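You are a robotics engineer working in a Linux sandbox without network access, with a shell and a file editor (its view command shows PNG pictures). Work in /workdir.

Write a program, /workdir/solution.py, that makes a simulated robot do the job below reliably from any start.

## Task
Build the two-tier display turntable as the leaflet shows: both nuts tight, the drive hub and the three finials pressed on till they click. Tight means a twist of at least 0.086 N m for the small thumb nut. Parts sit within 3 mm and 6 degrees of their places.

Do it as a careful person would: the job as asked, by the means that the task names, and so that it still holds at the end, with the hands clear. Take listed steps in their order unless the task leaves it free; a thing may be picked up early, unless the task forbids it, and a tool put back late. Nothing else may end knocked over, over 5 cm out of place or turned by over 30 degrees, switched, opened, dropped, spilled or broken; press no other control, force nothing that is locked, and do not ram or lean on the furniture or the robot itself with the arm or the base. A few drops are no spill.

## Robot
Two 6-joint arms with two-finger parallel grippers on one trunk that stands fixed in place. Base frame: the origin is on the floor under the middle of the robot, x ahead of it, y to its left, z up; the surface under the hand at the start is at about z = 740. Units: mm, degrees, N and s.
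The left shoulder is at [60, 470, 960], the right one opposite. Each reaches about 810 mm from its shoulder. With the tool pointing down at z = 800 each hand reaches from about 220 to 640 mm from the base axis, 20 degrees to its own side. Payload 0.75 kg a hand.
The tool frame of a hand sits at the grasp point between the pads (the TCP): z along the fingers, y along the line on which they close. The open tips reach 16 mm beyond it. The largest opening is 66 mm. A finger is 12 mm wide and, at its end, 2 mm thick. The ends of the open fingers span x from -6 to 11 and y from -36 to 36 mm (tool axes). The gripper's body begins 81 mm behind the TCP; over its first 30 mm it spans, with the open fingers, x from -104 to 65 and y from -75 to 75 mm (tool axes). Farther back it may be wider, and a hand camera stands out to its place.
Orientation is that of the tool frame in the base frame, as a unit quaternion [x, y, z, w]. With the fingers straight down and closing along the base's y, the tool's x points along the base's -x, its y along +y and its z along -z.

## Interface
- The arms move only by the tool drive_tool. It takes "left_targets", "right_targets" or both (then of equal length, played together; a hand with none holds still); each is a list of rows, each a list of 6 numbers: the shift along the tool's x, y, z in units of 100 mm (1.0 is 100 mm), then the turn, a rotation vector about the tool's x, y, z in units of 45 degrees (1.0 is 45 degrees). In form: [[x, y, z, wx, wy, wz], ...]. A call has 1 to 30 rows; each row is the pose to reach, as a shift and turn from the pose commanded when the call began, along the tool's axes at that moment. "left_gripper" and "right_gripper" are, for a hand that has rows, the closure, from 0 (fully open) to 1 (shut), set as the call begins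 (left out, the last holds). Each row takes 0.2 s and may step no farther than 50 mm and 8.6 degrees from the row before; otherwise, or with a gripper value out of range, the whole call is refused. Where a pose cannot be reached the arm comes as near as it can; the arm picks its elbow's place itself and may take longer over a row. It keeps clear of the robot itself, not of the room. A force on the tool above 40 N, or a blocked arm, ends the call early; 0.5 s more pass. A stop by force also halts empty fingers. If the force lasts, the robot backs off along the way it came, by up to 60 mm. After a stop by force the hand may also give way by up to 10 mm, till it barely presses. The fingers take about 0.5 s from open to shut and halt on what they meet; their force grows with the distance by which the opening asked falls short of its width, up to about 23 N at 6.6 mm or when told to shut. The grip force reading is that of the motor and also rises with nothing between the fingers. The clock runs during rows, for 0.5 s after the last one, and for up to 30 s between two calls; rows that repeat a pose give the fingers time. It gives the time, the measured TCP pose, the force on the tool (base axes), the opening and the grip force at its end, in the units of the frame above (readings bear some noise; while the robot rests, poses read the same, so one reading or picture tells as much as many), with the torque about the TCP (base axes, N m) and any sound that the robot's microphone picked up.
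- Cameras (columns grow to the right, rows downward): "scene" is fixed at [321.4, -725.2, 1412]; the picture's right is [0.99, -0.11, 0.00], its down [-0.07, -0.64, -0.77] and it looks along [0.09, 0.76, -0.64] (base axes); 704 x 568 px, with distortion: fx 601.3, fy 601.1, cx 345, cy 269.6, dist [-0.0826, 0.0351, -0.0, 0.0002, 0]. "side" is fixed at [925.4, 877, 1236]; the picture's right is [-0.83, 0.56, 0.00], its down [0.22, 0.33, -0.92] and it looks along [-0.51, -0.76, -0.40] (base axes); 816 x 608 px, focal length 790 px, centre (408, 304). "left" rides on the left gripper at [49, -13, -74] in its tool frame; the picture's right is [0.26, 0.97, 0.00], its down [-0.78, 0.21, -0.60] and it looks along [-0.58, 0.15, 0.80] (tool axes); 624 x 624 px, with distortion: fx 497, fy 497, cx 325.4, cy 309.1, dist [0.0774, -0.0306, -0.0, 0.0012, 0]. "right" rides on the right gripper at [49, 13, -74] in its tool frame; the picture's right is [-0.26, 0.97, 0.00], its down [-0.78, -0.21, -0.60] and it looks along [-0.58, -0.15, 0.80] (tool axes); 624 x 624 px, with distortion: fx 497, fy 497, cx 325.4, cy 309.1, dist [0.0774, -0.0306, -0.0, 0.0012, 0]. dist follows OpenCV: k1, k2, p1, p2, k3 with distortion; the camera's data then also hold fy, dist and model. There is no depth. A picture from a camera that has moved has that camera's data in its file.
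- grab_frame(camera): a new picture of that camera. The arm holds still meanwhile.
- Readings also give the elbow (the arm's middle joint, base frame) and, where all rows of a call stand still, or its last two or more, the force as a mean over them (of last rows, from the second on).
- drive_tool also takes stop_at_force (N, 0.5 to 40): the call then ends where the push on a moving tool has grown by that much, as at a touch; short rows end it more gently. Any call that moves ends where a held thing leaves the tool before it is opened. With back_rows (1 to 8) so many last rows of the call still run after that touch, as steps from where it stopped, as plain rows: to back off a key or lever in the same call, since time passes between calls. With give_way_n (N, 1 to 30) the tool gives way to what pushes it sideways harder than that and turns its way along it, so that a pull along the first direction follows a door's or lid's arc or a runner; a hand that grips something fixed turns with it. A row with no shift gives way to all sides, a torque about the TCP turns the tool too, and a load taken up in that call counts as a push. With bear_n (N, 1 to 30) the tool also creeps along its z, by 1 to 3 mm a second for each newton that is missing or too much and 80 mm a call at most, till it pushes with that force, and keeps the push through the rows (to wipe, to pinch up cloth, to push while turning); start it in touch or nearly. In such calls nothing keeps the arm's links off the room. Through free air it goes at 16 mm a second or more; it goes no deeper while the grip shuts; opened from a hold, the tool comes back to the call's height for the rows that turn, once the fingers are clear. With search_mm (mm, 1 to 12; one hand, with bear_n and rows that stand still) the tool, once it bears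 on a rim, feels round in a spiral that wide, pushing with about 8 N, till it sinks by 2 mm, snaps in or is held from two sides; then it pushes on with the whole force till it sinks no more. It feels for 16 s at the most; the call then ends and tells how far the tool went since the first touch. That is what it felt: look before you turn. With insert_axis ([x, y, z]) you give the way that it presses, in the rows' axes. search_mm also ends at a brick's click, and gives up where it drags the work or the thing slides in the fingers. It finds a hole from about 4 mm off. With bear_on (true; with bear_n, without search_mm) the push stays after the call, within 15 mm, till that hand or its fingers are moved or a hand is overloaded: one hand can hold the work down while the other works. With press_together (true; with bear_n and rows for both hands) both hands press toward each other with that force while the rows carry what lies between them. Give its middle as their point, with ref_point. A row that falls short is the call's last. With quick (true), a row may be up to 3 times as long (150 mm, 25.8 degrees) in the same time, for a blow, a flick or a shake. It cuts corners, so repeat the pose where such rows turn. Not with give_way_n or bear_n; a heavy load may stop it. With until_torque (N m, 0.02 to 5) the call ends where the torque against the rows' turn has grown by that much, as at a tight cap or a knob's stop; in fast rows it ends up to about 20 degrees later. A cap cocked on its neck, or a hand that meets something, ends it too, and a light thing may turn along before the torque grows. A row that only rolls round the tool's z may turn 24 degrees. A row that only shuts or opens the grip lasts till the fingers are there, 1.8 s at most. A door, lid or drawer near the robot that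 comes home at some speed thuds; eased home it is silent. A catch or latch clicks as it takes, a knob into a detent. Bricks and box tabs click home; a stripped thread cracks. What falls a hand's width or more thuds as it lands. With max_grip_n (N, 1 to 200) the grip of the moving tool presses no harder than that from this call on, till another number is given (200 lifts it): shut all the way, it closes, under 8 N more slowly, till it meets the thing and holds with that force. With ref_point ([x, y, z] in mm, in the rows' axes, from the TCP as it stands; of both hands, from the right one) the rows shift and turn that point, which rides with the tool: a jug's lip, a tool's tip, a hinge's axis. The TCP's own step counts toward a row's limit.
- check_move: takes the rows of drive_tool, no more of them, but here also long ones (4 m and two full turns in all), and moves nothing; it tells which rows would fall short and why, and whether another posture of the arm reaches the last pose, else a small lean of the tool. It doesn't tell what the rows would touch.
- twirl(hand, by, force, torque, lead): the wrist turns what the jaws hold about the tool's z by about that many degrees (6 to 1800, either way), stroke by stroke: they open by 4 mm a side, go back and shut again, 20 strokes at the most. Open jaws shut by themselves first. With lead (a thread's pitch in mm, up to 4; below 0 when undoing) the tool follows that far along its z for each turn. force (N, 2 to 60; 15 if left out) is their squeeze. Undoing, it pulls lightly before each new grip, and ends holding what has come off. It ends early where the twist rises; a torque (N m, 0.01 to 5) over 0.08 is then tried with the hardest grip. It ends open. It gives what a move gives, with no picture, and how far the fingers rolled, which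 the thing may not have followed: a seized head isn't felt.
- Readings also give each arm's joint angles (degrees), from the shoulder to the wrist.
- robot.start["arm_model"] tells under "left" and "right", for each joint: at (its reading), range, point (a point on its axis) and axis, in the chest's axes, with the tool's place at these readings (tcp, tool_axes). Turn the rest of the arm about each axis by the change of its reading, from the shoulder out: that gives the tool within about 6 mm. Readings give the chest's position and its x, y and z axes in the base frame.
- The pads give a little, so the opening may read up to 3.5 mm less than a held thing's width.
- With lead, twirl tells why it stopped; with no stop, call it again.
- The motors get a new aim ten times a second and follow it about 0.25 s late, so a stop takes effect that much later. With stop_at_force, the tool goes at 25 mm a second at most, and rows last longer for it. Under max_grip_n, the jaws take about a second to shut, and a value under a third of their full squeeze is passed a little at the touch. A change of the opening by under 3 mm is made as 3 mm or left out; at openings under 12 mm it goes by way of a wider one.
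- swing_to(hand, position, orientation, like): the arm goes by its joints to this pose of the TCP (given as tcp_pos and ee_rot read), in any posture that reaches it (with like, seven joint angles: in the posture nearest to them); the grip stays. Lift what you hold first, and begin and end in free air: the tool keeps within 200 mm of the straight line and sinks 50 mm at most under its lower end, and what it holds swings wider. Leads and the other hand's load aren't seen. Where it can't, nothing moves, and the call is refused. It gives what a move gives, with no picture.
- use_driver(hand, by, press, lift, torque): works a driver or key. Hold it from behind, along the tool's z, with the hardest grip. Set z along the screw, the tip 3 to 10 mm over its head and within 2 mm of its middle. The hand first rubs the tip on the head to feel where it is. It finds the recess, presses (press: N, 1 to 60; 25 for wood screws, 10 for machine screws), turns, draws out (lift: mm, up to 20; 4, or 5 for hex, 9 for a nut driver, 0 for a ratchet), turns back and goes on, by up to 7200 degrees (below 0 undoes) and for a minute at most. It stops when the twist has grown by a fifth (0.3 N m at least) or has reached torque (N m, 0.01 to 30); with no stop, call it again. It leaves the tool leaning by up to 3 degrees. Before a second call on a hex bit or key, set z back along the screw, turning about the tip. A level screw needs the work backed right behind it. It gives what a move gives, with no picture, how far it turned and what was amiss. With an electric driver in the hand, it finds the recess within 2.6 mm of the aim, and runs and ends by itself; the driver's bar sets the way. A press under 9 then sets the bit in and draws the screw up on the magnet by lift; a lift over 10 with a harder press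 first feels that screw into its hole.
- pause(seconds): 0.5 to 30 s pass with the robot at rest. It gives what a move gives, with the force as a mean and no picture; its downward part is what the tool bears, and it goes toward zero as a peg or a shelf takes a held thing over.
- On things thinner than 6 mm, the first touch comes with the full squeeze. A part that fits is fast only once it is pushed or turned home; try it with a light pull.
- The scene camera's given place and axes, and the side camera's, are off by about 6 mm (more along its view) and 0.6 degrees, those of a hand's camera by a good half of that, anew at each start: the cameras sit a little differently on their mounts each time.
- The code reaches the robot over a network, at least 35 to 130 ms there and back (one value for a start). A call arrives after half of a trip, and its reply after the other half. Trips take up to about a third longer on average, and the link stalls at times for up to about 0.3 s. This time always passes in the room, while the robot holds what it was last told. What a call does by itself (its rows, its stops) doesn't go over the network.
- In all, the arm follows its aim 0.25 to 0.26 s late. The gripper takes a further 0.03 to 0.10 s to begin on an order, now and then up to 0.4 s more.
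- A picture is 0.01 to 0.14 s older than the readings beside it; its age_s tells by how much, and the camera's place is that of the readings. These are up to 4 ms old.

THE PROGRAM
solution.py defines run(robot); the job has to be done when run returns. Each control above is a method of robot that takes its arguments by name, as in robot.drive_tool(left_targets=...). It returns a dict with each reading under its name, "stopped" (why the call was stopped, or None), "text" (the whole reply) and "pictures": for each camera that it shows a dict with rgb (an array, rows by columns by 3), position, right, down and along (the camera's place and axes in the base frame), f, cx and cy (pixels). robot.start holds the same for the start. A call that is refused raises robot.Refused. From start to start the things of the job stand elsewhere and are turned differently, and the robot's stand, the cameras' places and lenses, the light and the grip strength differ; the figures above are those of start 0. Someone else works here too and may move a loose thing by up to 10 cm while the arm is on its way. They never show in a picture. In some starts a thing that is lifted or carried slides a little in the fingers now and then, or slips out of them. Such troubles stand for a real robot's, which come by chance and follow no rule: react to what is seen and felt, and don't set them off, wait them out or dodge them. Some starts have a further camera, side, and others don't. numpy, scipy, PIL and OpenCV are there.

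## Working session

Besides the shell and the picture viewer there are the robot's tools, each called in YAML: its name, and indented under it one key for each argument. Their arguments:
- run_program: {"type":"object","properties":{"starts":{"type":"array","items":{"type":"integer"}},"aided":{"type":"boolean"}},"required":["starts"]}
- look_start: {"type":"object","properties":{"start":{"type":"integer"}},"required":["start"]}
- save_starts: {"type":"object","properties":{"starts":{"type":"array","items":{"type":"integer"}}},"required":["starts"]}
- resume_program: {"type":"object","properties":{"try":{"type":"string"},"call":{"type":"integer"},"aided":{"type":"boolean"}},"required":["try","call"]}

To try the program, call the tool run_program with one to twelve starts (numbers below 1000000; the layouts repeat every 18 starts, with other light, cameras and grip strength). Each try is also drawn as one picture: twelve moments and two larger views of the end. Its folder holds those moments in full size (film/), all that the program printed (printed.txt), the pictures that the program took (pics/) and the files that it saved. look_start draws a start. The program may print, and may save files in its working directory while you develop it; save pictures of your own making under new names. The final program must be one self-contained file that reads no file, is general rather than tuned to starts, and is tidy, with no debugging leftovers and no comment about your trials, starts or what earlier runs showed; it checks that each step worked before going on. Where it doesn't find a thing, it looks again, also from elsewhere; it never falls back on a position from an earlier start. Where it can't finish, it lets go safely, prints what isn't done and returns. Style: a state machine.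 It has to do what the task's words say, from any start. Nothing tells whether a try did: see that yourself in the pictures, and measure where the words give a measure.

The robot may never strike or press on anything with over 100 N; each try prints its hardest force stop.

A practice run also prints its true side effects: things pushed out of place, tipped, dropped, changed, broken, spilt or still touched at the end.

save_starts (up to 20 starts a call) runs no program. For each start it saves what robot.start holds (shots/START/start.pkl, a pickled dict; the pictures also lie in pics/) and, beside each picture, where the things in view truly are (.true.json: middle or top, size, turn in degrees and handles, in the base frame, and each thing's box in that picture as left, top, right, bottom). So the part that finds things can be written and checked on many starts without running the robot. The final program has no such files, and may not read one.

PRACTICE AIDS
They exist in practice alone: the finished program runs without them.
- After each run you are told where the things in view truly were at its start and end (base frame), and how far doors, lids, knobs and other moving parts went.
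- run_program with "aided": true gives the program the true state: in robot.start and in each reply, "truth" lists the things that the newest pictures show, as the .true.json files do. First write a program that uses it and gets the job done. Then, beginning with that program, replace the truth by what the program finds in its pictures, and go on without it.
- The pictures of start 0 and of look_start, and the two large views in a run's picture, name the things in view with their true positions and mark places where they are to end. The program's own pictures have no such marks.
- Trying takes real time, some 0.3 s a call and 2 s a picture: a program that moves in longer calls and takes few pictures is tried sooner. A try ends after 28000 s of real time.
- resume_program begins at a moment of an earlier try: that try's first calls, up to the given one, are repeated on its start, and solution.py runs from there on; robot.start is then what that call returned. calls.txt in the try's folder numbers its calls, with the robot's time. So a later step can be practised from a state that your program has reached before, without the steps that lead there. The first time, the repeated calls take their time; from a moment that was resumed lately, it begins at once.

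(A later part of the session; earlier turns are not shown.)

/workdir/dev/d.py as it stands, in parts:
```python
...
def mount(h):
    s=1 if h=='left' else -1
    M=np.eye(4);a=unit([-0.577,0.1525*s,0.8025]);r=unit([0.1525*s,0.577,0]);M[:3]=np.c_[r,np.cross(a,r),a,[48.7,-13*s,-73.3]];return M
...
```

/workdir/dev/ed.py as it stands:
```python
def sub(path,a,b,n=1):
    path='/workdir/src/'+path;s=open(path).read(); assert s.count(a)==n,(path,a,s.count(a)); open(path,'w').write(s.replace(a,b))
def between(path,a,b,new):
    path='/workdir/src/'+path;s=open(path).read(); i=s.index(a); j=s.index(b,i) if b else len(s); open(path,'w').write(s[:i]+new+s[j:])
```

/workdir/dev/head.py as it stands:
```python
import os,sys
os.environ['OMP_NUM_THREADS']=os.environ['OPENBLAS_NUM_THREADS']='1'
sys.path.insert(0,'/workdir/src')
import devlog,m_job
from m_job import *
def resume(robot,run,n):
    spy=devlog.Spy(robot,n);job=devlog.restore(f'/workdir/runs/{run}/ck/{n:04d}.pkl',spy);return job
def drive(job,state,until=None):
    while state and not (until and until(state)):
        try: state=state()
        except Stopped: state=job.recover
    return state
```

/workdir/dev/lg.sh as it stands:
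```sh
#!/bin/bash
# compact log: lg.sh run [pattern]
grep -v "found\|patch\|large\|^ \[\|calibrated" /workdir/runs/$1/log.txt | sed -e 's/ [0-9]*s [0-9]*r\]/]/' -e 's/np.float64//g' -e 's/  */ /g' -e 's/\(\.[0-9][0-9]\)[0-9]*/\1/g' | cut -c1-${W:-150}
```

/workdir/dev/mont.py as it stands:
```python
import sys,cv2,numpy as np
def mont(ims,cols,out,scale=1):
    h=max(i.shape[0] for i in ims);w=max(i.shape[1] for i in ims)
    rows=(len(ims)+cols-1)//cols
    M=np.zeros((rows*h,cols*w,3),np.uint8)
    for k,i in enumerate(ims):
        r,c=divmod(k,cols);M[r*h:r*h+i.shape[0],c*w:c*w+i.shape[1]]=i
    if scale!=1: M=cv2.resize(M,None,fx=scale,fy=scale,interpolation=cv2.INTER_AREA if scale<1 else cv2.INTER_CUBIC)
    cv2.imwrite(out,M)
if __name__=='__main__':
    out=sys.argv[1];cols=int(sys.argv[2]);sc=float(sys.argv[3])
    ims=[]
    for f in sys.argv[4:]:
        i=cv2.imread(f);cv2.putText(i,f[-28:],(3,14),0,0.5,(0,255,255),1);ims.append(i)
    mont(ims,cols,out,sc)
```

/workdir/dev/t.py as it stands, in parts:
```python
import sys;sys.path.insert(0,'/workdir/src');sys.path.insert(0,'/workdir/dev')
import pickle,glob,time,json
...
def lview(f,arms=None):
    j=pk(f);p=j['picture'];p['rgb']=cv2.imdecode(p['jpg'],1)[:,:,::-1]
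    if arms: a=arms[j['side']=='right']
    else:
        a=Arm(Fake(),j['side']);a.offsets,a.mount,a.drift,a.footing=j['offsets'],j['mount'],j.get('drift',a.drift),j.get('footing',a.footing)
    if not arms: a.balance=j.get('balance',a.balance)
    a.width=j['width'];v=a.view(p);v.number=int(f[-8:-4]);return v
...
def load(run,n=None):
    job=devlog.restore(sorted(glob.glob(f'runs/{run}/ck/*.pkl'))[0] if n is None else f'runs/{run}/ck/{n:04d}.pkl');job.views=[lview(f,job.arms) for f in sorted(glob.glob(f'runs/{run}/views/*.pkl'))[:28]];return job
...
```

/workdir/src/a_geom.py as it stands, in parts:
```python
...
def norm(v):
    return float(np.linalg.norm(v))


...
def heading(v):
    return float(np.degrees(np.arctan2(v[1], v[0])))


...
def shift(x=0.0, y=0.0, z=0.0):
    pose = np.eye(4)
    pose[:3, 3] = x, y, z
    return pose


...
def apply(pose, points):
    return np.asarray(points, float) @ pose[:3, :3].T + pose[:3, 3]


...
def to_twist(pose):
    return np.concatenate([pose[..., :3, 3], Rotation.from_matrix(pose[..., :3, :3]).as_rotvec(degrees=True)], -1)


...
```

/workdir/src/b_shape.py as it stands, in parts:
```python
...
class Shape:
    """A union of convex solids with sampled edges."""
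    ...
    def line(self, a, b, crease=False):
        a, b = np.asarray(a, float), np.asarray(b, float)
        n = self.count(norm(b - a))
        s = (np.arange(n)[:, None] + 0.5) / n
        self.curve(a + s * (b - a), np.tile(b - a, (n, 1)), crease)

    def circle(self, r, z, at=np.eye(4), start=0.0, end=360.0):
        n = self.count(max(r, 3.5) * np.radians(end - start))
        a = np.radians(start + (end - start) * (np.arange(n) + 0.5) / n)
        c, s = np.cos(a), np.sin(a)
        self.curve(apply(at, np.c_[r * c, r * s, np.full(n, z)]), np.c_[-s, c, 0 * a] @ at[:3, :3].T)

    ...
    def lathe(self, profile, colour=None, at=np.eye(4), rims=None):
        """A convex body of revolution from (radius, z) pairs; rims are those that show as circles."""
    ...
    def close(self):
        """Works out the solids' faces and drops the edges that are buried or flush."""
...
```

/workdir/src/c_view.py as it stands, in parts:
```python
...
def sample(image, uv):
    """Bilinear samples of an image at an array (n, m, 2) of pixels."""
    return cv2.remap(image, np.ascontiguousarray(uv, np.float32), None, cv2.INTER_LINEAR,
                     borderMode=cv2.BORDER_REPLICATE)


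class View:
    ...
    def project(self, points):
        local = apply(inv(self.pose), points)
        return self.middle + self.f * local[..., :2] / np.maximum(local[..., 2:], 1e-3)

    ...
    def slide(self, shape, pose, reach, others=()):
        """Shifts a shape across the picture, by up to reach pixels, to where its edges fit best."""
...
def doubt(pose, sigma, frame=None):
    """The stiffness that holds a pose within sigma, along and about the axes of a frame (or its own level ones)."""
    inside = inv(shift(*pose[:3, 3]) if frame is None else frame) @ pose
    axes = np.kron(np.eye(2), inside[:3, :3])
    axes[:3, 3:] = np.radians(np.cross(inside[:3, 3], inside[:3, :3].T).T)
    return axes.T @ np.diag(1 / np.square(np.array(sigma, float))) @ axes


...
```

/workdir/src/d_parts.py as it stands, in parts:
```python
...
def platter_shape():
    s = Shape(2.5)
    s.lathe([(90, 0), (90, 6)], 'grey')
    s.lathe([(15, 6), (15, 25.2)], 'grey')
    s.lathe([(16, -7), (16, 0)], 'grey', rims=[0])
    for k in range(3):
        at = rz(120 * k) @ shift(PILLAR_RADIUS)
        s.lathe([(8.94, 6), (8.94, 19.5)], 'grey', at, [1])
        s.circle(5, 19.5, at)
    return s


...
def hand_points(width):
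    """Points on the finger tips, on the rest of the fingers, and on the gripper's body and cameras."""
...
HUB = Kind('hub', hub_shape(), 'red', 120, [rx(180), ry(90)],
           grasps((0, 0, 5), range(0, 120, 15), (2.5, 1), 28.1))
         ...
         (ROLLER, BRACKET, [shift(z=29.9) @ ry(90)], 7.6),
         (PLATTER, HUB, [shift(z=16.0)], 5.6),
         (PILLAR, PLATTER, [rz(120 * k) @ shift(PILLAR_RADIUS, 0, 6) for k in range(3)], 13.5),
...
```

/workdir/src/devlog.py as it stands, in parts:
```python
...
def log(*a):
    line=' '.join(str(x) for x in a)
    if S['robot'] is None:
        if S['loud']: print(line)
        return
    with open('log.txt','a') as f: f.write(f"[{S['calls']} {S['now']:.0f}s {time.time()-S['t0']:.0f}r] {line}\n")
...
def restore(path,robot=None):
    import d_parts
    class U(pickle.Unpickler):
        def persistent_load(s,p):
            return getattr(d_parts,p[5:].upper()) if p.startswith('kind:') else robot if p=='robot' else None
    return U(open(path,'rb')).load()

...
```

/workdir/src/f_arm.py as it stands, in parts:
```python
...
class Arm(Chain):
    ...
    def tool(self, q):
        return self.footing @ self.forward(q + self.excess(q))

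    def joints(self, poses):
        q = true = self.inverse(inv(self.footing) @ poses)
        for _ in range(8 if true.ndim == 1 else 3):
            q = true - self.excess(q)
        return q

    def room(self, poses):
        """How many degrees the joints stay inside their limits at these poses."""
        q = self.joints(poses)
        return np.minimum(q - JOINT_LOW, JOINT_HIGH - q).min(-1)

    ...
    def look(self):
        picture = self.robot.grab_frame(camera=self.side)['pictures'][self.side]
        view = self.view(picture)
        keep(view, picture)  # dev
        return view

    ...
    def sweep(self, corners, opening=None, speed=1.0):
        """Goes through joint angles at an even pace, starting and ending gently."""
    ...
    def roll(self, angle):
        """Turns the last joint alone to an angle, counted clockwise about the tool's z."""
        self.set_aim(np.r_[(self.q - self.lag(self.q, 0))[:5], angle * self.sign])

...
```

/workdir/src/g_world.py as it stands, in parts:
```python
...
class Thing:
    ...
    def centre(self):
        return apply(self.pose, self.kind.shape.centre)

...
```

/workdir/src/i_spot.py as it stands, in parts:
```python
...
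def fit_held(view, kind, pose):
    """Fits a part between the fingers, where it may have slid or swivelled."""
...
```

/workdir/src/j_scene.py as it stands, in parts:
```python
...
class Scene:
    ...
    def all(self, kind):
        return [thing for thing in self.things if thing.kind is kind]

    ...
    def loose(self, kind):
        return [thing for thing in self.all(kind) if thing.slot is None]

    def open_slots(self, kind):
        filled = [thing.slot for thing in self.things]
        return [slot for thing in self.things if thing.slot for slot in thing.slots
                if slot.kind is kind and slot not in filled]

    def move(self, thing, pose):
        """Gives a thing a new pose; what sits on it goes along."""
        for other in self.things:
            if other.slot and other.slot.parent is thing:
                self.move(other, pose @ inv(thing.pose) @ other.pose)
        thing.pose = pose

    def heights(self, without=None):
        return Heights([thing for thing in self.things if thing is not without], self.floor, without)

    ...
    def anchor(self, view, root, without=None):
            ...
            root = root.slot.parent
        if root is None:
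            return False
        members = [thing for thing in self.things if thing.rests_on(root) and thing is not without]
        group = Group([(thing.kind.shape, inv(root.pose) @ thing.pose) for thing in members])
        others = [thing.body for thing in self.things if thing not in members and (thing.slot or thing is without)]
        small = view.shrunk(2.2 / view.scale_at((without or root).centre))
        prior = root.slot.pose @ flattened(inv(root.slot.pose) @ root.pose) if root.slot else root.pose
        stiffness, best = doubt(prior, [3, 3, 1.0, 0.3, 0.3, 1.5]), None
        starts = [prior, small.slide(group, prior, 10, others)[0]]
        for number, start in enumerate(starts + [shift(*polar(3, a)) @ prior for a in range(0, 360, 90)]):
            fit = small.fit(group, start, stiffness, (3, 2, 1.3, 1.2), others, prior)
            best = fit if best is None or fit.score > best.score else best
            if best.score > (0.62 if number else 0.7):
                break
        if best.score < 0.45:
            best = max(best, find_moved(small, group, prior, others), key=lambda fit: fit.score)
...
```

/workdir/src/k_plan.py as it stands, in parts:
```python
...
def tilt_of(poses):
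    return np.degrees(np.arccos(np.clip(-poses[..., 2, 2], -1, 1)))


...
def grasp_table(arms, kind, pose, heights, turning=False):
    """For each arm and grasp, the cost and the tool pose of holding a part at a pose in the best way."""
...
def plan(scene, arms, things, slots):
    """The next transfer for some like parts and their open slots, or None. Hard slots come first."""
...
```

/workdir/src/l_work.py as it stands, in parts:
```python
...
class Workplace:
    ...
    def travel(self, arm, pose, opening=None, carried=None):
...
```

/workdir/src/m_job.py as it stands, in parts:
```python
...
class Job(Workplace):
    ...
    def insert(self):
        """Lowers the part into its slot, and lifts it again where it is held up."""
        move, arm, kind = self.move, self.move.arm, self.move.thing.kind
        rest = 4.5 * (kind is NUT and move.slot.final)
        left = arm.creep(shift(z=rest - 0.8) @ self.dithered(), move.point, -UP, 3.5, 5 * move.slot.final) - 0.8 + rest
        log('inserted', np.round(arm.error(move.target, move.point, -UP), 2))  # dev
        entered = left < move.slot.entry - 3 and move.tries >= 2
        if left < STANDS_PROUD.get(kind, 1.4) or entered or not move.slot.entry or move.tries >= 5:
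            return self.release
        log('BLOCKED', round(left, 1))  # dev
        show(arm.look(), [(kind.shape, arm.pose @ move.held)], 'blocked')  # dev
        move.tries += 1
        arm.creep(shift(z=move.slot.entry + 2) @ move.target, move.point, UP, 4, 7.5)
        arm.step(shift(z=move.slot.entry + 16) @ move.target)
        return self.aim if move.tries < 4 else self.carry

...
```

```bash
cd /workdir; W=130 dev/lg.sh 026_start5 | grep -v "creep\|step\|again\|REPLY.*None\|anchor\|held\|relocate" | tail -62
```

```text
[64] plan motor [660. 211. 767.] left to [491. 171. 761.] True costs 7.6 7.0 tilt 35
[74] grip at [-0.13 0.58]
[75] gripped 48.1 49.3
[78] PUT BACK 0
[86] inserted [0.55 2.02]
[92] plan motor [661. 211. 767.] left to [491. 171. 761.] True costs 12.7 7.0 tilt 35
[107] grip at [-0.12 1.63]
[108] gripped 48.8 49.3
[129] inserted [0.45 0.54]
[135] gauge motor 0.66 253 [ 0.55 -0.14 0.42] [ 0.11 0. -0.16]
[135] plan nut [344. 180. 755.] left to [462. 171. 780.] True costs 0.0 0.1 tilt 0
[143] grip at [-0.09 0.39]
[144] gripped 14.1 15.1
[158] inserted [3.91 0.51]
[164] gauge nut 0.62 117 [-0.25 0.15 5.18] [ 0.52 -0.47 -0. ]
[172] stroke 0 5.18 False 0 13.9 300 29.8
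[184] stroke 1 4.6 False 0 14.2 300 29.6
[189] stroke 2 4.02 False 0 13.9 300 30.1
[195] stroke 3 3.43 False 0 13.8 300 30.4
[202] stroke 4 2.85 False 0 14.2 300 30.3
[207] stroke 5 2.27 False 0 14.2 299 30.4
[213] stroke 6 1.69 False 0 13.8 300 30.4
[222] REPLY drive_tool stopped in row 8 (left hand): the torque grew by the amount asked; the commanded pose is now the measured o
[223] stroke 7 1.1 True 0 13.9 68 29.8
[228] REPLY drive_tool stopped in row 3 (left hand): the torque grew by the amount asked; the commanded pose is now the measured o
[229] stroke 8 0.97 True 1 13.8 8 29.9
[235] REPLY drive_tool stopped in row 3 (left hand): the torque grew by the amount asked; the commanded pose is now the measured o
[236] stroke 9 0.96 True 2 13.8 8 30.0
[240] gauge nut 0.62 103 [-0.24 -0.22 0.76] [0.95 1.69 0. ]
[240] plan nut [ 356. -180. 755.] right to [325. 0. 749.] False costs 0.0 9.2 tilt 0
[253] grip at [0.51 1.36]
[254] gripped 14.1 15.1
[264] inserted [-0.12 0.25]
[270] plan nut [324. -0. 755.] left to [520. 172. 780.] True costs 0.0 0.2 tilt 1
[280] grip at [0.11 0.18]
[281] gripped 14.2 15.1
[303] inserted [9.89 0.89]
[303] BLOCKED 9.9
[319] inserted [5.07 0.35]
[325] gauge nut 0.55 118 [-0.39 -0.08 6.29] [-1.43 0.15 0. ]
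[334] stroke 0 6.29 False 0 13.8 299 30.2
[340] stroke 1 5.7 False 0 14.1 300 30.2
[349] stroke 2 5.12 False 0 14.2 299 29.9
[362] stroke 3 4.54 False 0 13.8 299 30.0
[372] stroke 4 3.96 False 0 13.9 299 29.9
[379] stroke 5 3.38 False 0 14.2 299 30.1
[389] stroke 6 2.79 False 0 13.9 299 30.2
[394] REPLY drive_tool stopped in row 9 (left hand): the torque grew by the amount asked; the commanded pose is now the measured o
[395] stroke 7 2.21 True 0 13.8 74 29.7
[404] REPLY drive_tool stopped in row 3 (left hand): the torque grew by the amount asked; the commanded pose is now the measured o
[405] stroke 8 2.07 True 1 13.7 7 30.3
[414] REPLY drive_tool stopped in row 3 (left hand): the torque grew by the amount asked; the commanded pose is now the measured o
[415] stroke 9 2.05 True 2 13.8 7 30.1
[420] gauge nut 0.62 110 [ 0.33 -0.05 0.63] [-1.53 -0.67 0. ]
[420] LOSE hub [547. -27. 756.]
[422] LOSE hub [547. -28. 756.]
[424] LOSE hub [549. -29. 755.]
[426] LOSE hub [547. -30. 754.]
[428] LOSE hub [548. -30. 755.]
[430] LOSE hub [548. -30. 755.]
[432] LOSE hub [548. -30. 754.]
```

```bash
cd /workdir; for s in 1 8; do W=110 dev/lg.sh 026_start$s | grep  "plan\|stroke\|BLOCK\|DROP\|NOT\|LOSE\|RECOV\|press\|heard\|PUT" | tail -n +2 | cut -c1-100; echo; done
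```

```text
[98] plan nut [ 536. -325. 761.] right to [315. -45. 755.] False costs 0.0 10.3 tilt 0
[125] plan nut [315. -44. 762.] left to [517. 68. 788.] True costs 0.1 8.7 tilt 4
[172] stroke 0 4.53 False 0 14.1 300 30.7
[178] stroke 1 3.95 False 0 14.2 300 31.1
[183] stroke 2 3.37 False 0 14.1 300 30.9
[190] stroke 3 2.78 False 0 14.1 300 30.6
[200] stroke 4 2.2 False 0 14.2 300 31.3
[206] stroke 5 1.62 False 0 14.1 299 31.1
[212] stroke 6 1.04 False 0 14.1 300 31.2
[222] stroke 7 0.45 True 0 14.2 144 30.6
[229] stroke 8 0.17 True 1 14.6 1 31.0
[237] stroke 9 0.17 True 2 14.6 2 30.6
[241] plan nut [ 429. -333. 761.] right to [315. -45. 755.] False costs 0.0 10.3 tilt 0
[271] plan nut [315. -44. 762.] left to [457. 70. 786.] True costs 0.8 0.4 tilt 1
[319] stroke 0 5.57 False 0 13.9 300 31.1
[332] stroke 1 4.99 False 0 13.7 300 30.6
[339] stroke 2 4.41 False 0 13.9 300 31.0
[347] stroke 3 3.83 False 0 13.9 299 31.0
[354] stroke 4 3.24 False 0 14.1 300 31.0
[359] stroke 5 2.66 False 0 14.2 300 30.9
[366] stroke 6 2.08 False 0 13.9 300 30.7
[372] stroke 7 1.5 True 0 13.9 94 31.2
[377] stroke 8 1.31 False 0 13.9 28 30.8
[384] stroke 9 1.26 True 0 13.9 3 30.9
[390] stroke 10 1.25 True 1 13.9 8 31.5
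[396] stroke 11 1.24 True 2 13.9 8 31.0
[401] plan hub [328. 141. 762.] left to [487. 83. 792.] True costs 0.4 0.7 tilt 5
[424] BLOCKED 9.0
[438] BLOCKED 9.2
[456] BLOCKED 10.3
[492] press 6.0 [-0.05 0.43] [5.0, -4.1, 11.1] [-0. 0. -0.1 -0.1 0.1 0. ]
[493] REPLY swing_to None ['heard: snap']
[493] press 9.5 [-0.88 0.67] [8.2, -7.2, 14.7] [-0. -0. 0.1 -0.2 -0.1 0. ]
[497] plan bracket [354. 71. 772.] left to [534. 34. 766.] True costs 2.0 2.1 tilt 20
[535] plan bracket [297. 420. 770.] left to [437. 37. 767.] True costs 0.0 0.7 tilt 0
[565] plan bracket [343. 246. 771.] left to [535. 131. 767.] True costs 0.1 0.4 tilt 5
[597] plan bracket [295. 324. 771.] left to [438. 132. 767.] True costs 0.1 0.1 tilt 5
[629] plan roller [ 360. -129. 768.] left to [534. 34. 796.] True costs 3.4 2.2 tilt 33
[663] plan roller [ 360. -187. 769.] right to [437. 37. 796.] True costs 0.9 3.4 tilt 15
[704] plan roller [361. -71. 768.] left to [439. 132. 796.] True costs 1.2 0.6 tilt 21
[737] plan roller [ 359. -245. 769.] right to [361. -72. 769.] False costs 0.1 11.7 tilt 0
[771] BLOCKED 1.8
[788] BLOCKED 2.2
[801] BLOCKED 18.0
[824] plan roller [360. -70. 768.] left to [535. 131. 796.] True costs 1.3 1.5 tilt 21
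[859] BLOCKED 1.6
[878] BLOCKED 1.6

[97] plan nut [293. 314. 755.] left to [515. 288. 781.] True costs 0.0 0.2 tilt 0
[134] stroke 0 5.64 False 0 13.9 299 28.1
[139] stroke 1 5.06 False 0 13.9 299 27.8
[144] stroke 2 4.48 False 0 14.2 300 28.3
[151] stroke 3 3.89 False 0 14.2 300 28.3
[156] stroke 4 3.31 False 0 13.9 300 28.3
[161] stroke 5 2.73 False 0 14.2 299 28.3
[172] stroke 6 2.15 False 0 14.2 300 27.8
[182] stroke 7 1.56 True 0 13.9 66 27.7
[188] stroke 8 1.44 True 1 14.2 18 28.1
[197] stroke 9 1.4 True 2 13.9 17 28.5
[201] plan nut [363. 188. 755.] left to [457. 288. 781.] True costs 0.0 0.1 tilt 0
[241] stroke 0 5.4 False 0 13.9 300 28.0
[247] stroke 1 4.82 False 0 13.9 299 27.8
[257] stroke 2 4.23 False 0 14.2 299 28.5
[269] stroke 3 3.65 False 0 14.2 299 28.3
[276] stroke 4 3.07 False 0 13.9 299 27.7
[285] stroke 5 2.49 False 0 14.2 299 28.3
[291] stroke 6 1.91 False 0 14.2 299 27.9
[298] stroke 7 1.33 True 0 13.9 93 27.7
[304] stroke 8 1.14 True 1 13.9 17 27.8
[315] stroke 9 1.11 True 2 13.9 19 28.1
[321] plan hub [353. 284. 756.] left to [486. 302. 787.] True costs 0.4 0.1 tilt 5
[370] press 6.0 [0.5 1.43] [3.5, -1.2, 8.6] [-0. -0. -0.1 0.1 -0.2 -0.2]
[371] press 9.5 [0.4 1.2] [4.8, -1.4, 13.2] [-0. -0. -0. 0.1 -0.3 -0.1]
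[372] press 13.0 [0.31 1.18] [7.0, -1.4, 15.2] [-0. -0. -0. 0.1 -0.2 -0. ]
[373] press 16.5 [0.09 1.12] [6.1, -0.8, 18.6] [-0. -0. 0. 0.1 -0.3 -0. ]
[374] REPLY swing_to None ['heard: snap']
[374] press 20.0 [-1.15 0.76] [7.6, -1.9, 21.6] [-0.1 -0. 0.2 0.3 -0.6 -0.2]
[378] plan bracket [359. 345. 766.] left to [437. 349. 761.] True costs 0.0 0.2 tilt 0
[409] plan bracket [366. 527. 765.] left to [535. 254. 761.] True costs 0.0 0.1 tilt 4
[441] plan bracket [615. 398. 765.] left to [533. 350. 760.] True costs 0.1 0.1 tilt 5
[477] plan bracket [345. 584. 765.] left to [437. 253. 762.] True costs 0.0 0.0 tilt 0
[505] plan roller [365. -29. 763.] left to [438. 253. 792.] True costs 1.2 0.2 tilt 15
[543] plan roller [363. 87. 763.] left to [533. 350. 791.] True costs 0.0 0.1 tilt 0
[577] plan roller [363. 145. 763.] left to [438. 349. 791.] True costs 0.1 0.0 tilt 0
[608] plan roller [364. 29. 763.] left to [534. 254. 791.] True costs 0.0 0.0 tilt 0
```

```bash
cd /workdir; W=110 dev/lg.sh 026_start1 | awk -F'[][]' '($2>=401 && $2<=497) || ($2>=752 && $2<=824)' | grep -v "step\|REPLY.*None" | cut -c1-90; ls runs/026_start1/dbg | awk -F_ '$1>=415 && $1<=490' | tr '\n' ' '
```

```text
[401] anchor base 0.68 731 [-0.42 0.03 0.33 -0.08 -0.03 -0.19]
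[401] gauge nut 0.6 101 [-0.18 -0.08 0.34] [ 0.73 1.03 -0. ]
[401] plan hub [328. 141. 762.] left to [487. 83. 792.] True costs 0.4 0.7 tilt 5
[403] relocate hub 0.58 280 [-0.11 0.34 -0.12 0.37 0.25 -0.13]
[407] relocate hub 0.56 293 [0.52 0.15 0.14 0.06 0.04 0.08]
[408] creep 0.0 [10.21 0.26]
[409] creep 0 [2.51 1.51]
[410] creep 0 [-0.25 0.66]
[410] grip at [-0.25 0.66]
[411] gripped 26.4 28.1
[416] held 0.59 [-0.1 -0.57 -0.66 0.04 0.88 -0.01]
[416] anchor base 0.72 580 [ 0.62 -0. 0.18 -0.01 -0. -0.05]
[419] held 0.58 [ 0.06 -0.05 -0.05 -0.1 -0.13 -0.06]
[419] anchor base 0.7 606 [-0.06 0. 0.38 0.01 -0.02 -0.01]
[421] creep 0.0 [10.09 0.46]
[422] creep 0 [10.09 0.46]
[423] creep 2.5 [9.81 0.63]
[424] creep 5.0 [9.79 0.61]
[424] inserted [8.99 0.61]
[424] BLOCKED 9.0
[427] creep 0.0 [-1.31 0.75]
[429] held 0.57 [-0. 0.17 -0.1 0.59 -0.19 -0.04]
[429] anchor base 0.7 602 [ 0.06 0.05 0.32 -0.04 -0.02 0.03]
[433] held 0.57 [ 0.03 0.02 -0.06 0.17 -0.03 -0.03]
[433] anchor base 0.7 590 [ 0.02 -0.16 0.31 0.02 0. -0.03]
[435] creep 0.0 [10.3 0.68]
[436] creep 0 [10.03 0.9 ]
[437] creep 2.5 [10.07 0.87]
[438] creep 5.0 [10.01 0.91]
[438] inserted [9.21 0.91]
[438] BLOCKED 9.2
[441] creep 0.0 [-1.6 0.84]
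[443] held 0.56 [-0.02 0.05 -0.05 0.27 -0.07 -0.14]
[443] anchor base 0.71 612 [ 0.07 0.03 0.29 -0.03 -0.01 0.05]
[447] held 0.57 [ 0.01 -0.03 -0.05 -0.01 0.04 0.1 ]
[447] anchor base 0.71 602 [-0.17 0.06 -0.28 0.07 0.01 -0.01]
[450] again [10.69 1.98]
[451] again [11.98 0.69]
[453] creep 0.0 [11.13 0.22]
[454] creep 0 [11.13 0.22]
[455] creep 2.5 [11.05 0.22]
[456] creep 5.0 [11.05 0.22]
[456] inserted [10.25 1.1 ]
[456] BLOCKED 10.3
[459] creep 0.0 [0.26 0.62]
[461] held 0.57 [-0.03 0.03 0.07 0.07 -0.03 0.02]
[461] anchor base 0.71 610 [ 0.25 -0.07 0.44 -0.05 -0.04 -0. ]
[465] held 0.56 [-0.04 -0.01 0.03 -0.02 0.19 -0.14]
[465] anchor base 0.71 597 [ 0.16 -0.26 0.02 0.02 -0.01 -0.02]
[467] creep 0.0 [9.63 0.07]
[468] creep 0 [6.15 0.48]
[469] creep 0 [2.68 0.62]
[470] creep 0 [2.61 0.27]
[471] creep 2.5 [2.38 0.12]
[472] creep 5.0 [2.24 0.19]
[472] inserted [1.44 0.72]
[478] anchor base 0.68 863 [-0.6 0.33 0.4 -0.02 0.02 0.09]
[478] gauge hub 0.63 294 [-0.41 0.23 1.38] [ 0.09 -0.17 0.06]
[480] anchor base 0.64 661 [ 0.16 -0.02 0.12 -0. -0.09 -0.03]
[480] gauge hub 0.61 269 [-0.32 0.24 1.54] [0.33 0.04 0.29]
[484] again [2.33 1.17]
[486] again [2.74 0.9 ]
[487] again [2.4 1.11]
[488] again [3.22 0.31]
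[490] creep 0.0 [1.45 0.36]
[491] creep 0 [1.7 0.57]
[492] press 6.0 [-0.05 0.43] [5.0, -4.1, 11.1] [-0. 0. -0.1 -0.1 0.1 0. ]
[493] press 9.5 [-0.88 0.67] [8.2, -7.2, 14.7] [-0. -0. 0.1 -0.2 -0.1 0. ]
[497] plan bracket [354. 71. 772.] left to [534. 34. 766.] True costs 2.0 2.1 tilt 20
[752] creep 0.0 [10.7 0.32]
[753] creep 0 [7.15 0.98]
[754] creep 0 [3.01 0.78]
[755] creep 0 [-0.38 0.39]
[759] held 0.67 [ 1.4 0.25 -1.38 -0. -0.02 -0.26]
[759] anchor cradle 0.78 105 [ 1.09 0.72 -0.67 -0.03 -0.06 -0.16]
[762] held 0.67 [ 0.02 0. -0.02 0. 0.03 0.01]
[762] anchor cradle 0.77 114 [ 0.21 0.45 -0.52 0.01 -0.05 -0.08]
[765] again [14.39 0.35]
[767] creep 0.0 [12.08 0.41]
[768] creep 0 [8.04 0.51]
[769] creep 0 [4.74 0.12]
[770] creep 0 [2.66 0.35]
[771] creep 0 [2.64 0.29]
[771] inserted [1.84 0.29]
[771] BLOCKED 1.8
[774] creep 0.0 [7.77 0.55]
[775] creep 0 [3.64 0.31]
[776] creep 0 [-0.86 0.27]
[778] held 0.67 [ 0. 0.03 -0.05 0. 0.1 -0.01]
[778] anchor cradle 0.79 137 [ 0.3 -0.35 -0.11 0.01 -0.04 -0.06]
[782] held 0.67 [-0. -0.01 0.02 -0. 0. -0.04]
[782] anchor cradle 0.78 114 [-0.21 0.16 -0.29 -0.01 -0.03 -0.1 ]
[784] creep 0.0 [11.78 0.49]
[785] creep 0 [8.66 0.81]
[786] creep 0 [4.62 0.1 ]
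[787] creep 0 [3.14 0.5 ]
[788] creep 0 [3.01 0.57]
[788] inserted [2.21 0.57]
[788] BLOCKED 2.2
[791] creep 0.0 [8.06 0.69]
[792] creep 0 [3.83 0.52]
[793] creep 0 [-0.06 0.13]
[795] held 0.66 [-0.03 0. 0. 0. 0.18 0.01]
[795] anchor cradle 0.79 140 [ 0.13 -0.09 0.07 0.02 -0.01 0.26]
[799] held 0.67 [-0.01 -0.01 0.02 0. 0.01 0.03]
[799] anchor cradle 0.78 118 [ 0.31 0.1 -0.06 -0. -0.03 -0.28]
[801] creep 0.0 [18.84 0.69]
[801] inserted [18.04 1.12]
[801] BLOCKED 18.0
[805] held 0.67 [ 0.01 -0. -0.02 0. -0.04 0.03]
[805] anchor cradle 0.76 134 [-0.2 0.1 0.05 0.01 -0.01 0.2 ]
[809] held 0.67 [-0.03 -0.01 0.04 -0. 0. -0.03]
[809] anchor cradle 0.74 106 [-0.54 0.17 -0.33 0. -0.04 -0.18]
[812] again [15.74 0.28]
[814] creep 0.0 [12.07 0.81]
[815] creep 0 [8.69 0.13]
[816] creep 0 [6.88 1.65]
[817] creep 0 [3.74 1. ]
[818] creep 0 [3.54 1.06]
[818] inserted [2.74 0.78]
[824] relocate roller 0.8 87 [1.57 0.24 1.1 0.4 0.26 0. ]
[824] plan roller [360. -70. 768.] left to [535. 131. 796.] True costs 1.3 1.5 tilt 21
0416_anchor.jpg 0416_held.jpg 0419_anchor.jpg 0419_held.jpg 0425_blocked.jpg 0429_anchor.jpg 0429_held.jpg 0433_anchor.jpg 0433_held.jpg 0439_blocked.jpg 0443_anchor.jpg 0443_held.jpg 0447_anchor.jpg 0447_held.jpg 0457_blocked.jpg 0461_anchor.jpg 0461_held.jpg 0465_anchor.jpg 0465_held.jpg 0478_anchor.jpg 0478_gauge.jpg 0480_anchor.jpg 0480_gauge.jpg 
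```

```bash
cd /workdir; export OMP_NUM_THREADS=1; ls runs/026_start8/ck | tail -3; ls runs/026_start1/ck | tail -3; python - <<'EOF'
import sys;sys.path.insert(0,'/workdir/dev')
from ed import *
sub('m_job.py',"3.5, 5 * move.slot.final) - 0.8 + rest","3.5, 2.5 + 5 * move.slot.final) - 0.8 + rest")
sub('m_job.py',"left < STANDS_PROUD.get(kind, 1.4) or entered","left < STANDS_PROUD.get(kind, min(3, move.slot.entry - 3.5)) or entered")
sub('j_scene.py',"doubt(prior, [3, 3, 1.0, 0.3, 0.3, 1.5]), None","doubt(prior, [3, 3, 1.0 if root.slot else 0.2, 0.3, 0.3, 1.5]), None")
EOF
cat > /tmp/a.py <<'EOF'
import sys;sys.path.insert(0,'/workdir/dev')
from head import *
import glob
job=devlog.restore(sorted(glob.glob('/workdir/runs/026_start8/ck/*'))[-1])
sc=job.scene
for k in (HUB,PLATTER,TIER): print(k.name,to_twist(sc.all(k)[0].pose))
m=plan(sc,job.arms,sc.loose(PLATTER),sc.open_slots(PLATTER))
R=job.arms[1]
tgt=np.array([430,120,1010.])
poses=np.array([rz(a)@ry(b)@TOOL_DOWN@rz(c) for a in range(0,360,10) for b in range(-130,-40,5) for c in range(0,360,30)])
poses[:,:3,3]=tgt-poses[:,:3,:3]@apply(R.mount,230*UP)
ok=(R.room(poses)>5)&(poses[:,2,3]>900)
poses=poses[ok];el=(poses[:,:3,:3]@R.mount[:3,2])[:,2]
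for i in np.argsort(-el)[:5]: print(el[i],to_twist(poses[i]),poses[i][:3,:3]@R.mount[:3,2],poses[i][:3,2],R.joints(poses[i]))
job=devlog.restore('/workdir/runs/026_start5/ck/0420.pkl');sc=job.scene
h=sc.all(HUB)[0];H=sc.heights(h)
print([ (t.kind.name,t.centre.round()) for t in sc.things if norm(t.centre-h.centre)<130])
c,t=grasp_table(job.arms,HUB,h.pose,H);print(np.isfinite(c).sum(1))
EOF
python /tmp/a.py
```

```text
0577.pkl
0608.pkl
0647.pkl
0737.pkl
0824.pkl
0902.pkl
hub [485.46 301.71 786.72   0.22  -0.23   1.45]
platter [490.71 688.24 753.99   0.19  -0.02  68.4 ]
tier [594.36  -6.68 761.84  -0.11  -0.05   0.68]
plan platter [491. 688. 763.] left to [485. 302. 803.] True costs 0.0 0.0 tilt 0
0.5765256664978082 [444.35  12.69 929.51 -83.74  58.63  83.74] [-0.13  0.81  0.58] [-0.34  0.94 -0.  ] [  33.     55.27   65.61   92.82   80.39 -119.39]
0.5043897030472159 [446.62   6.48 939.03 -88.05  61.65  80.68] [-0.15  0.85  0.5 ] [-0.34  0.94 -0.09] [  32.39   51.98   66.49   87.56   78.31 -116.  ]
0.5039934675924213 [317.57  99.86 938.21 -24.81  92.6  -22.74] [0.85 0.16 0.5 ] [ 1.    0.   -0.09] [ 84.34  58.78  52.85 -91.09  83.56  82.43]
0.5039934675924213 [469.36  12.77 938.21 -90.49  42.2   52.48] [-0.3   0.81  0.5 ] [-0.17  0.98 -0.09] [  32.76   50.     70.7    93.51   69.44 -148.99]
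0.4907784116777902 [427.88   2.98 942.9  -76.89  76.89 114.63] [-0.02  0.87  0.49] [-0.5   0.86  0.09] [ 32.68  59.04  58.61  91.85  91.5  -85.64]Traceback (most recent call last):
  File "/tmp/a.py", line 16, in <module>
    h=sc.all(HUB)[0];H=sc.heights(h)
      ~~~~~~~~~~~^^^
IndexError: list index out of range
```

```bash
cd /workdir; export OMP_NUM_THREADS=1; ls runs/026_start5/pics | tail -3; python dev/mont.py /tmp/m.png 2 0.9 $(ls runs/026_start5/pics/*.png | tail -3 | head -2)
```

```text
479_left.png
481_left.json
481_left.png
```

View /tmp/m.png

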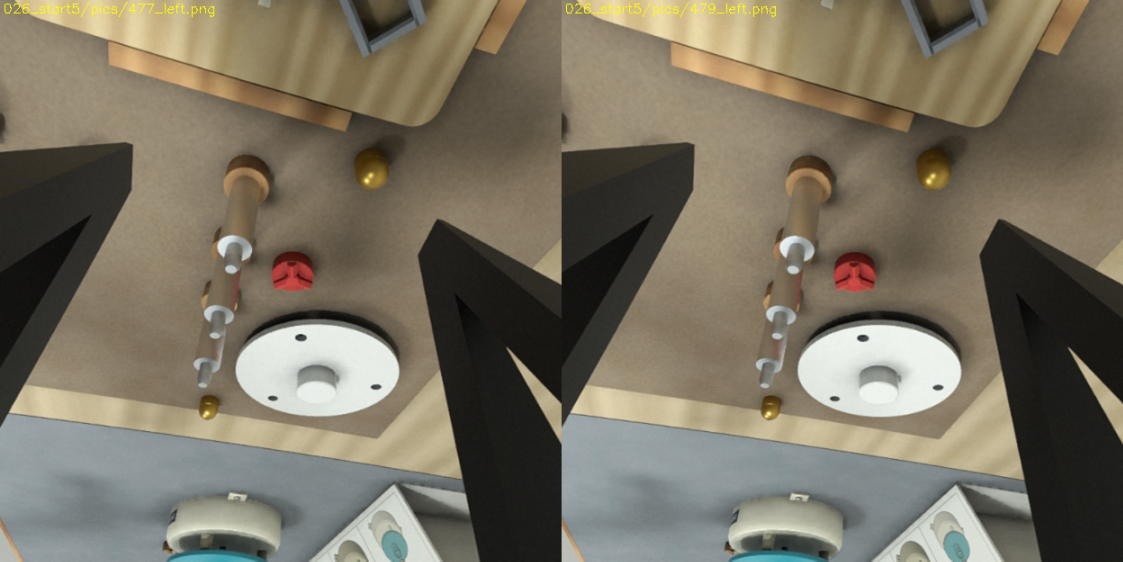

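```bash
cd /workdir; export OMP_NUM_THREADS=1; cat > /tmp/a.py <<'EOF'
import sys;sys.path.insert(0,'/workdir/dev')
from head import *
job=devlog.restore('/workdir/runs/026_start5/ck/0270.pkl');sc=job.scene
h=sc.all(HUB)[0];H=sc.heights(h)
print([ (t.kind.name,t.centre.round()) for t in sc.things if norm(t.centre-h.centre)<130])
holds=np.array([g.pose for g in HUB.grasps]);tools=(h.pose@HUB.symmetries[:,None]@holds).reshape(-1,4,4)
for arm in job.arms:
    room=np.minimum(arm.room(tools),arm.room(shift(z=30)@tools));ok=(room>0)&(tilt_of(tools)<52)
    T=tools[ok];tips,fing,body=hand_points(34)
    g=np.array([np.min([H.gap(T@shift(z=-b),p,m) for b in (0,12,25)],0) for p,m in ((tips,1),(fing,3),(body,8),(fing,0),(body,0))]).T
    for i in np.argsort(-g[:,3:].min(1))[:6]: print(arm.side,round(tilt_of(T[i])),round(heading(-T[i][:3,2])),round(heading(T[i][:3,0])),g[i].round(1),round(room[ok][i],1))
EOF
python /tmp/a.py
cat > solution.py <<'EOF'
import sys;sys.path.insert(0,'/workdir/dev')
from head import *
def run(robot):
    job=resume(robot,'026_start8',647);job.skip=[PILLAR,TIER,FINIAL]
    drive(job,job.choose,lambda s:s==job.carry)
    L,R=job.arms;m=job.move
    p=shift(430,130,1020)@rx(-15)
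    goals=np.array([p@rz(a) for a in range(0,360,10)]);tools=goals@inv(m.held)
    k=np.argmax(np.minimum(L.room(tools),20)-np.abs(L.joints(tools)-L.q).max(1)/100)
    job.travel(L,tools[k],carried=m)
    v=L.look();fit=fit_held(v,PLATTER,v.tool@m.held);log('held',fit.score,to_twist(inv(v.tool)@fit.pose@inv(m.held)),to_twist(fit.pose))
    P=fit.pose;np.save('platter.npy',P)
    tgt=P[:3,3]-7*UP
    poses=np.array([rz(a)@ry(b)@TOOL_DOWN@rz(c) for a in range(0,360,10) for b in range(-130,-40,5) for c in range(0,360,30)])
    poses[:,:3,3]=tgt-poses[:,:3,:3]@apply(R.mount,230*UP)
    poses=poses[(R.room(poses)>5)&(poses[:,2,3]>900)&(poses[:,1,3]<30)]
    el=(poses[:,:3,:3]@R.mount[:3,2])@P[:3,2]
    pose=poses[el.argmax()];log(to_twist(pose),el.max())
    R.sweep([R.joints(shift(y=-200)@pose),R.joints(pose)])
    R.look()
    L.roll(L.q[5]*L.sign+(50 if L.q[5]*L.sign<0 else -50));R.look();v=L.look();fit=fit_held(v,PLATTER,v.tool@m.held);np.save('platter2.npy',fit.pose)
EOF
```

```text
[('tier', array([ 593., -125.,  771.])), ('hub', array([547., -27., 756.])), ('finial', array([568.,  61., 759.])), ('holder', array([505.,  35., 756.])), ('pillar', array([505.,  35., 788.])), ('holder', array([504., -65., 756.])), ('pillar', array([504., -65., 789.])), ('holder', array([504., -15., 756.])), ('pillar', array([504., -15., 788.]))]
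left 35 152 152 [  0.7 -24.7  -8.2 -16.6  14.7] 0.3
left 45 167 -13 [  1.8 -31.5 -22.2 -22.2  -7.3] 0.1
left 35 152 -28 [  1.  -35.8  -3.8 -24.    5.6] 0.9
left 40 152 152 [  0.4 -28.2  -5.2 -25.2   9.1] 3.4
left 40 152 152 [ -0.7 -29.3  -6.4 -26.3   7.9] 3.0
left 45 152 152 [ -0.9 -40.9 -12.5 -30.8   1.9] 4.8
right 25 -119 -118 [  1.4 -28.1   9.8 -17.2  26.8] 3.8
right 25 -119 62 [  2.8 -30.5   7.6 -17.2  21.9] 4.9
right 25 -119 62 [  1.4 -31.9   6.2 -18.3  20.5] 4.6
right 25 -119 -118 [  0.1 -21.5   8.4 -18.5  25.5] 3.5
right 30 -118 -118 [  1.1 -25.3   5.3 -22.7  19.7] 7.4
right 30 -118 -118 [ -0.2 -30.6   4.  -24.   18.4] 7.0
```

resume_program:
  try: "026_start8"
  call: 647

```text
start 8: the program ran to its end; ended at 898 s after 20 calls; force stops 0; side effects: sp platter is still touched; picture: runs/027_start8/film.png
truly, at the start (base frame, mm): green gear motor middle [590.0, 114.0, 767.0], turned -90.0 degrees; roller bracket middle [619.0, 384.0, 766.0], turned 107.0 degrees; orange roller middle [365.0, 135.0, 762.0], turned -170.0 degrees; roller bracket middle [364.0, 335.0, 766.0], turned 81.0 degrees; orange roller middle [365.0, 77.0, 762.0], turned -170.0 degrees; roller bracket middle [372.0, 516.0, 766.0], turned -170.0 degrees; orange roller middle [365.0, 19.0, 762.0], turned -170.0 degrees; roller bracket middle [352.0, 573.0, 766.0], turned -54.0 degrees; orange roller middle [365.0, -39.0, 762.0], turned -170.0 degrees; black platter middle [499.0, 676.0, 765.0], turned 98.0 degrees; pillar middle [505.0, 140.0, 788.0], turned -90.0 degrees; pillar middle [505.0, 90.0, 788.0], turned -90.0 degrees; pillar middle [505.0, 40.0, 788.0], turned -90.0 degrees; white upper tier middle [595.0, -20.0, 771.0], turned -90.0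 degrees; small thumb nut middle [297.0, 305.0, 755.0], turned -16.0 degrees; small thumb nut middle [366.0, 178.0, 755.0], turned -127.0 degrees
truly, at the end (base frame, mm): green gear motor middle [490.0, 265.0, 779.0], turned -90.0 degrees; roller bracket middle [539.0, 338.0, 778.0], turned 45.0 degrees; orange roller middle [442.0, 338.0, 791.0], turned 100.0 degrees; roller bracket middle [442.0, 338.0, 778.0], turned 135.0 degrees; orange roller middle [538.0, 338.0, 791.0], turned 79.0 degrees; roller bracket middle [537.0, 241.0, 778.0], turned 135.0 degrees; orange roller middle [537.0, 241.0, 791.0], turned -113.0 degrees; roller bracket middle [441.0, 242.0, 778.0], turned -135.0 degrees; orange roller middle [441.0, 243.0, 791.0], turned -45.0 degrees; black platter middle [428.0, 123.0, 1030.0], turned 39.0 degrees; pillar middle [505.0, 140.0, 788.0], turned -90.0 degrees; pillar middle [505.0, 90.0, 788.0], turned -90.0 degrees; pillar middle [505.0, 40.0, 788.0], turned -90.0 degrees; white upper tier middle [595.0, -20.0, 771.0], turned -90.0 degrees; small thumb nut middle [518.0, 276.0, 787.0], turned 2.0 degrees; small thumb nut middle [461.0, 276.0, 787.0], turned -145.0 degrees
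```

```bash
cd /workdir; export OMP_NUM_THREADS=1; W=140 dev/lg.sh 027_start8 | grep -v step; ls runs/027_start8/views; python dev/mont.py /tmp/m.png 3 0.9 $(ls runs/027_start8/pics/*.png | tail -3)
```

```text
[647] plan platter [491. 688. 763.] left to [485. 302. 803.] True costs 0.0 0.0 tilt 0
[649] relocate platter 0.67 245 [ 0.01 0.46 1.18 0.11 0.08 -0.08]
[653] relocate platter 0.63 235 [-0.05 -0.06 -0.05 -0.02 0.17 0.15]
[654] creep 0.0 [13.24 0.45]
[655] creep 0 [4.26 1.01]
[656] creep 0 [-0.24 0.79]
[656] grip at [-0.24 0.79]
[657] gripped 29.0 30
[662] held 0.62 [ 0.25 -0.46 -0.2 -0.21 0.03 0.21] [ 428.32 129.65 1020.48 -13.35 8.26 59.55]
[662] [442.67 22.35 932.99 -83.74 58.63 83.74] 0.76
0649.pkl
0653.pkl
0662.pkl
0664.pkl
0666.pkl
0667.pkl
```

View /tmp/m.png

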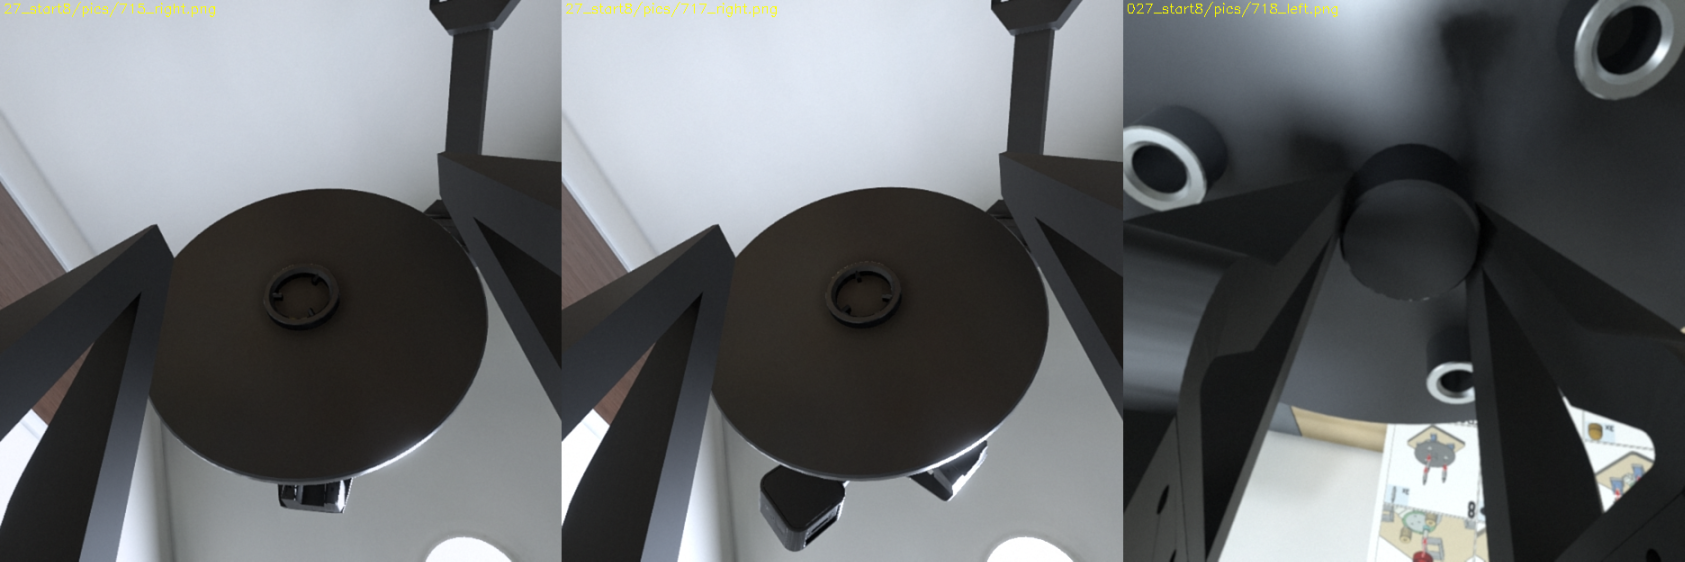

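```bash
cd /workdir; export OMP_NUM_THREADS=1; cat > /tmp/a.py <<'EOF'
import sys;sys.path.insert(0,'/workdir/dev')
from t import *
ims=[]
for n,f in ((664,'platter'),(666,'platter2')):
    v=lview(f'runs/027_start8/views/{n:04d}.pkl');P=np.load(f'runs/027_start8/{f}.npy')
    s=Shape(2);s.lathe([(90,0),(90,6)]);s.close()
    p0=v.slide(s,P,40)[0]
    fit=v.fit(s,p0,doubt(p0,[9,9,9,2,2,0.1]),(8,5,3,2,1.3));Q=fit.pose;print(fit.score,to_twist(inv(P)@Q))
    for z in (-7,):
        g=np.stack(np.meshgrid(np.linspace(-25,25,600),np.linspace(25,-25,600),[z]),-1)[:,:,0]
        im=sample(v.rgb,v.project(apply(Q,g)));im=(np.clip(im/70,0,1)**0.9*255).astype(np.uint8)[:,:,::-1].copy()
        for r in (10,14.5,18): cv2.circle(im,(300,300),int(r*12),(0,0,255),1)
        for a in (0,120,240): cv2.line(im,(300,300),(int(300+280*np.cos(np.radians(a))),int(300-280*np.sin(np.radians(a)))),(0,255,0),1)
        ims.append(im)
    print(apply(inv(Q),v.pose[:3,3]))
cv2.imwrite('/tmp/m.png',np.hstack(ims))
EOF
python /tmp/a.py
```

```text
0.7780360697062915 [ 0.47  1.53  0.5  -0.61 -0.06 -0.15]
[-107.7   -97.46 -189.31]
0.8076613897119425 [-0.1   1.46  0.53 -0.2  -0.51 -0.15]
[   4.56 -146.09 -190.16]
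```

View /tmp/m.png

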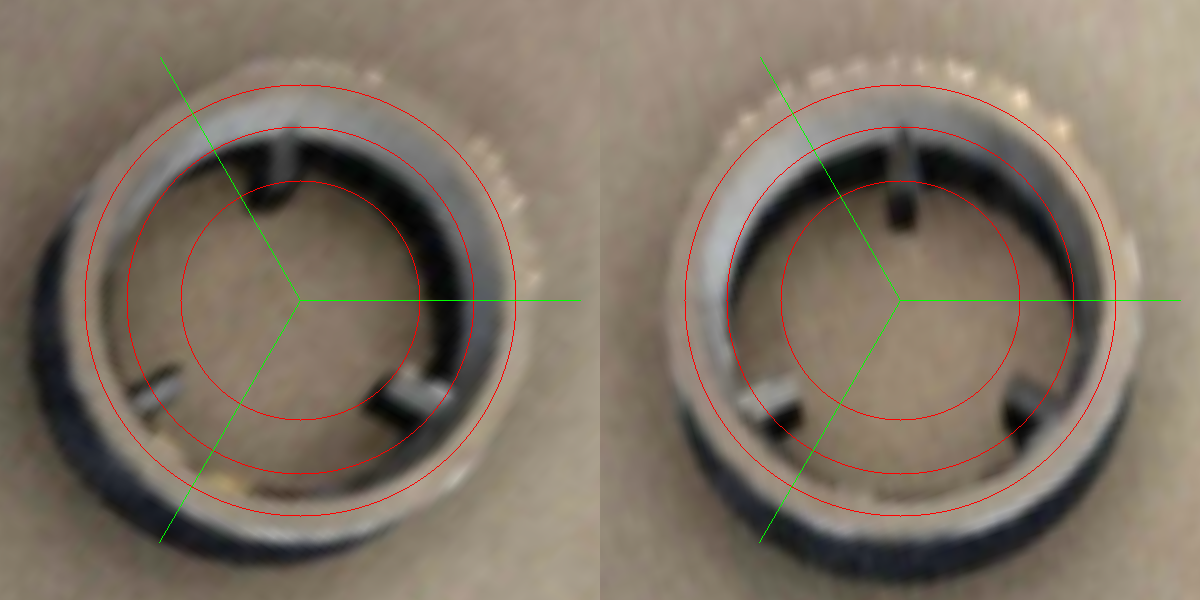

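```bash
cd /workdir; export OMP_NUM_THREADS=1; python - <<'EOF'
import sys;sys.path.insert(0,'/workdir/dev')
from ed import *
sub('d_parts.py',"s.lathe([(16, -7), (16, 0)], 'grey', rims=[0])","s.lathe([(19.7, -7), (19.7, 0)], 'grey', rims=[0])")
sub('d_parts.py',"[shift(z=16.0)], 5.6)","[shift(z=16.0) @ rz(-30)], 5.6)")
EOF
cat > solution.py <<'EOF'
import sys;sys.path.insert(0,'/workdir/dev')
from head import *
def run(robot):
    job=resume(robot,'026_start8',647);job.skip=[]
    job.scene.all(HUB)[0].slots[0].offset=shift(z=16)@rz(-30)
    drive(job,job.choose)
EOF
```

```text
(no output)
```

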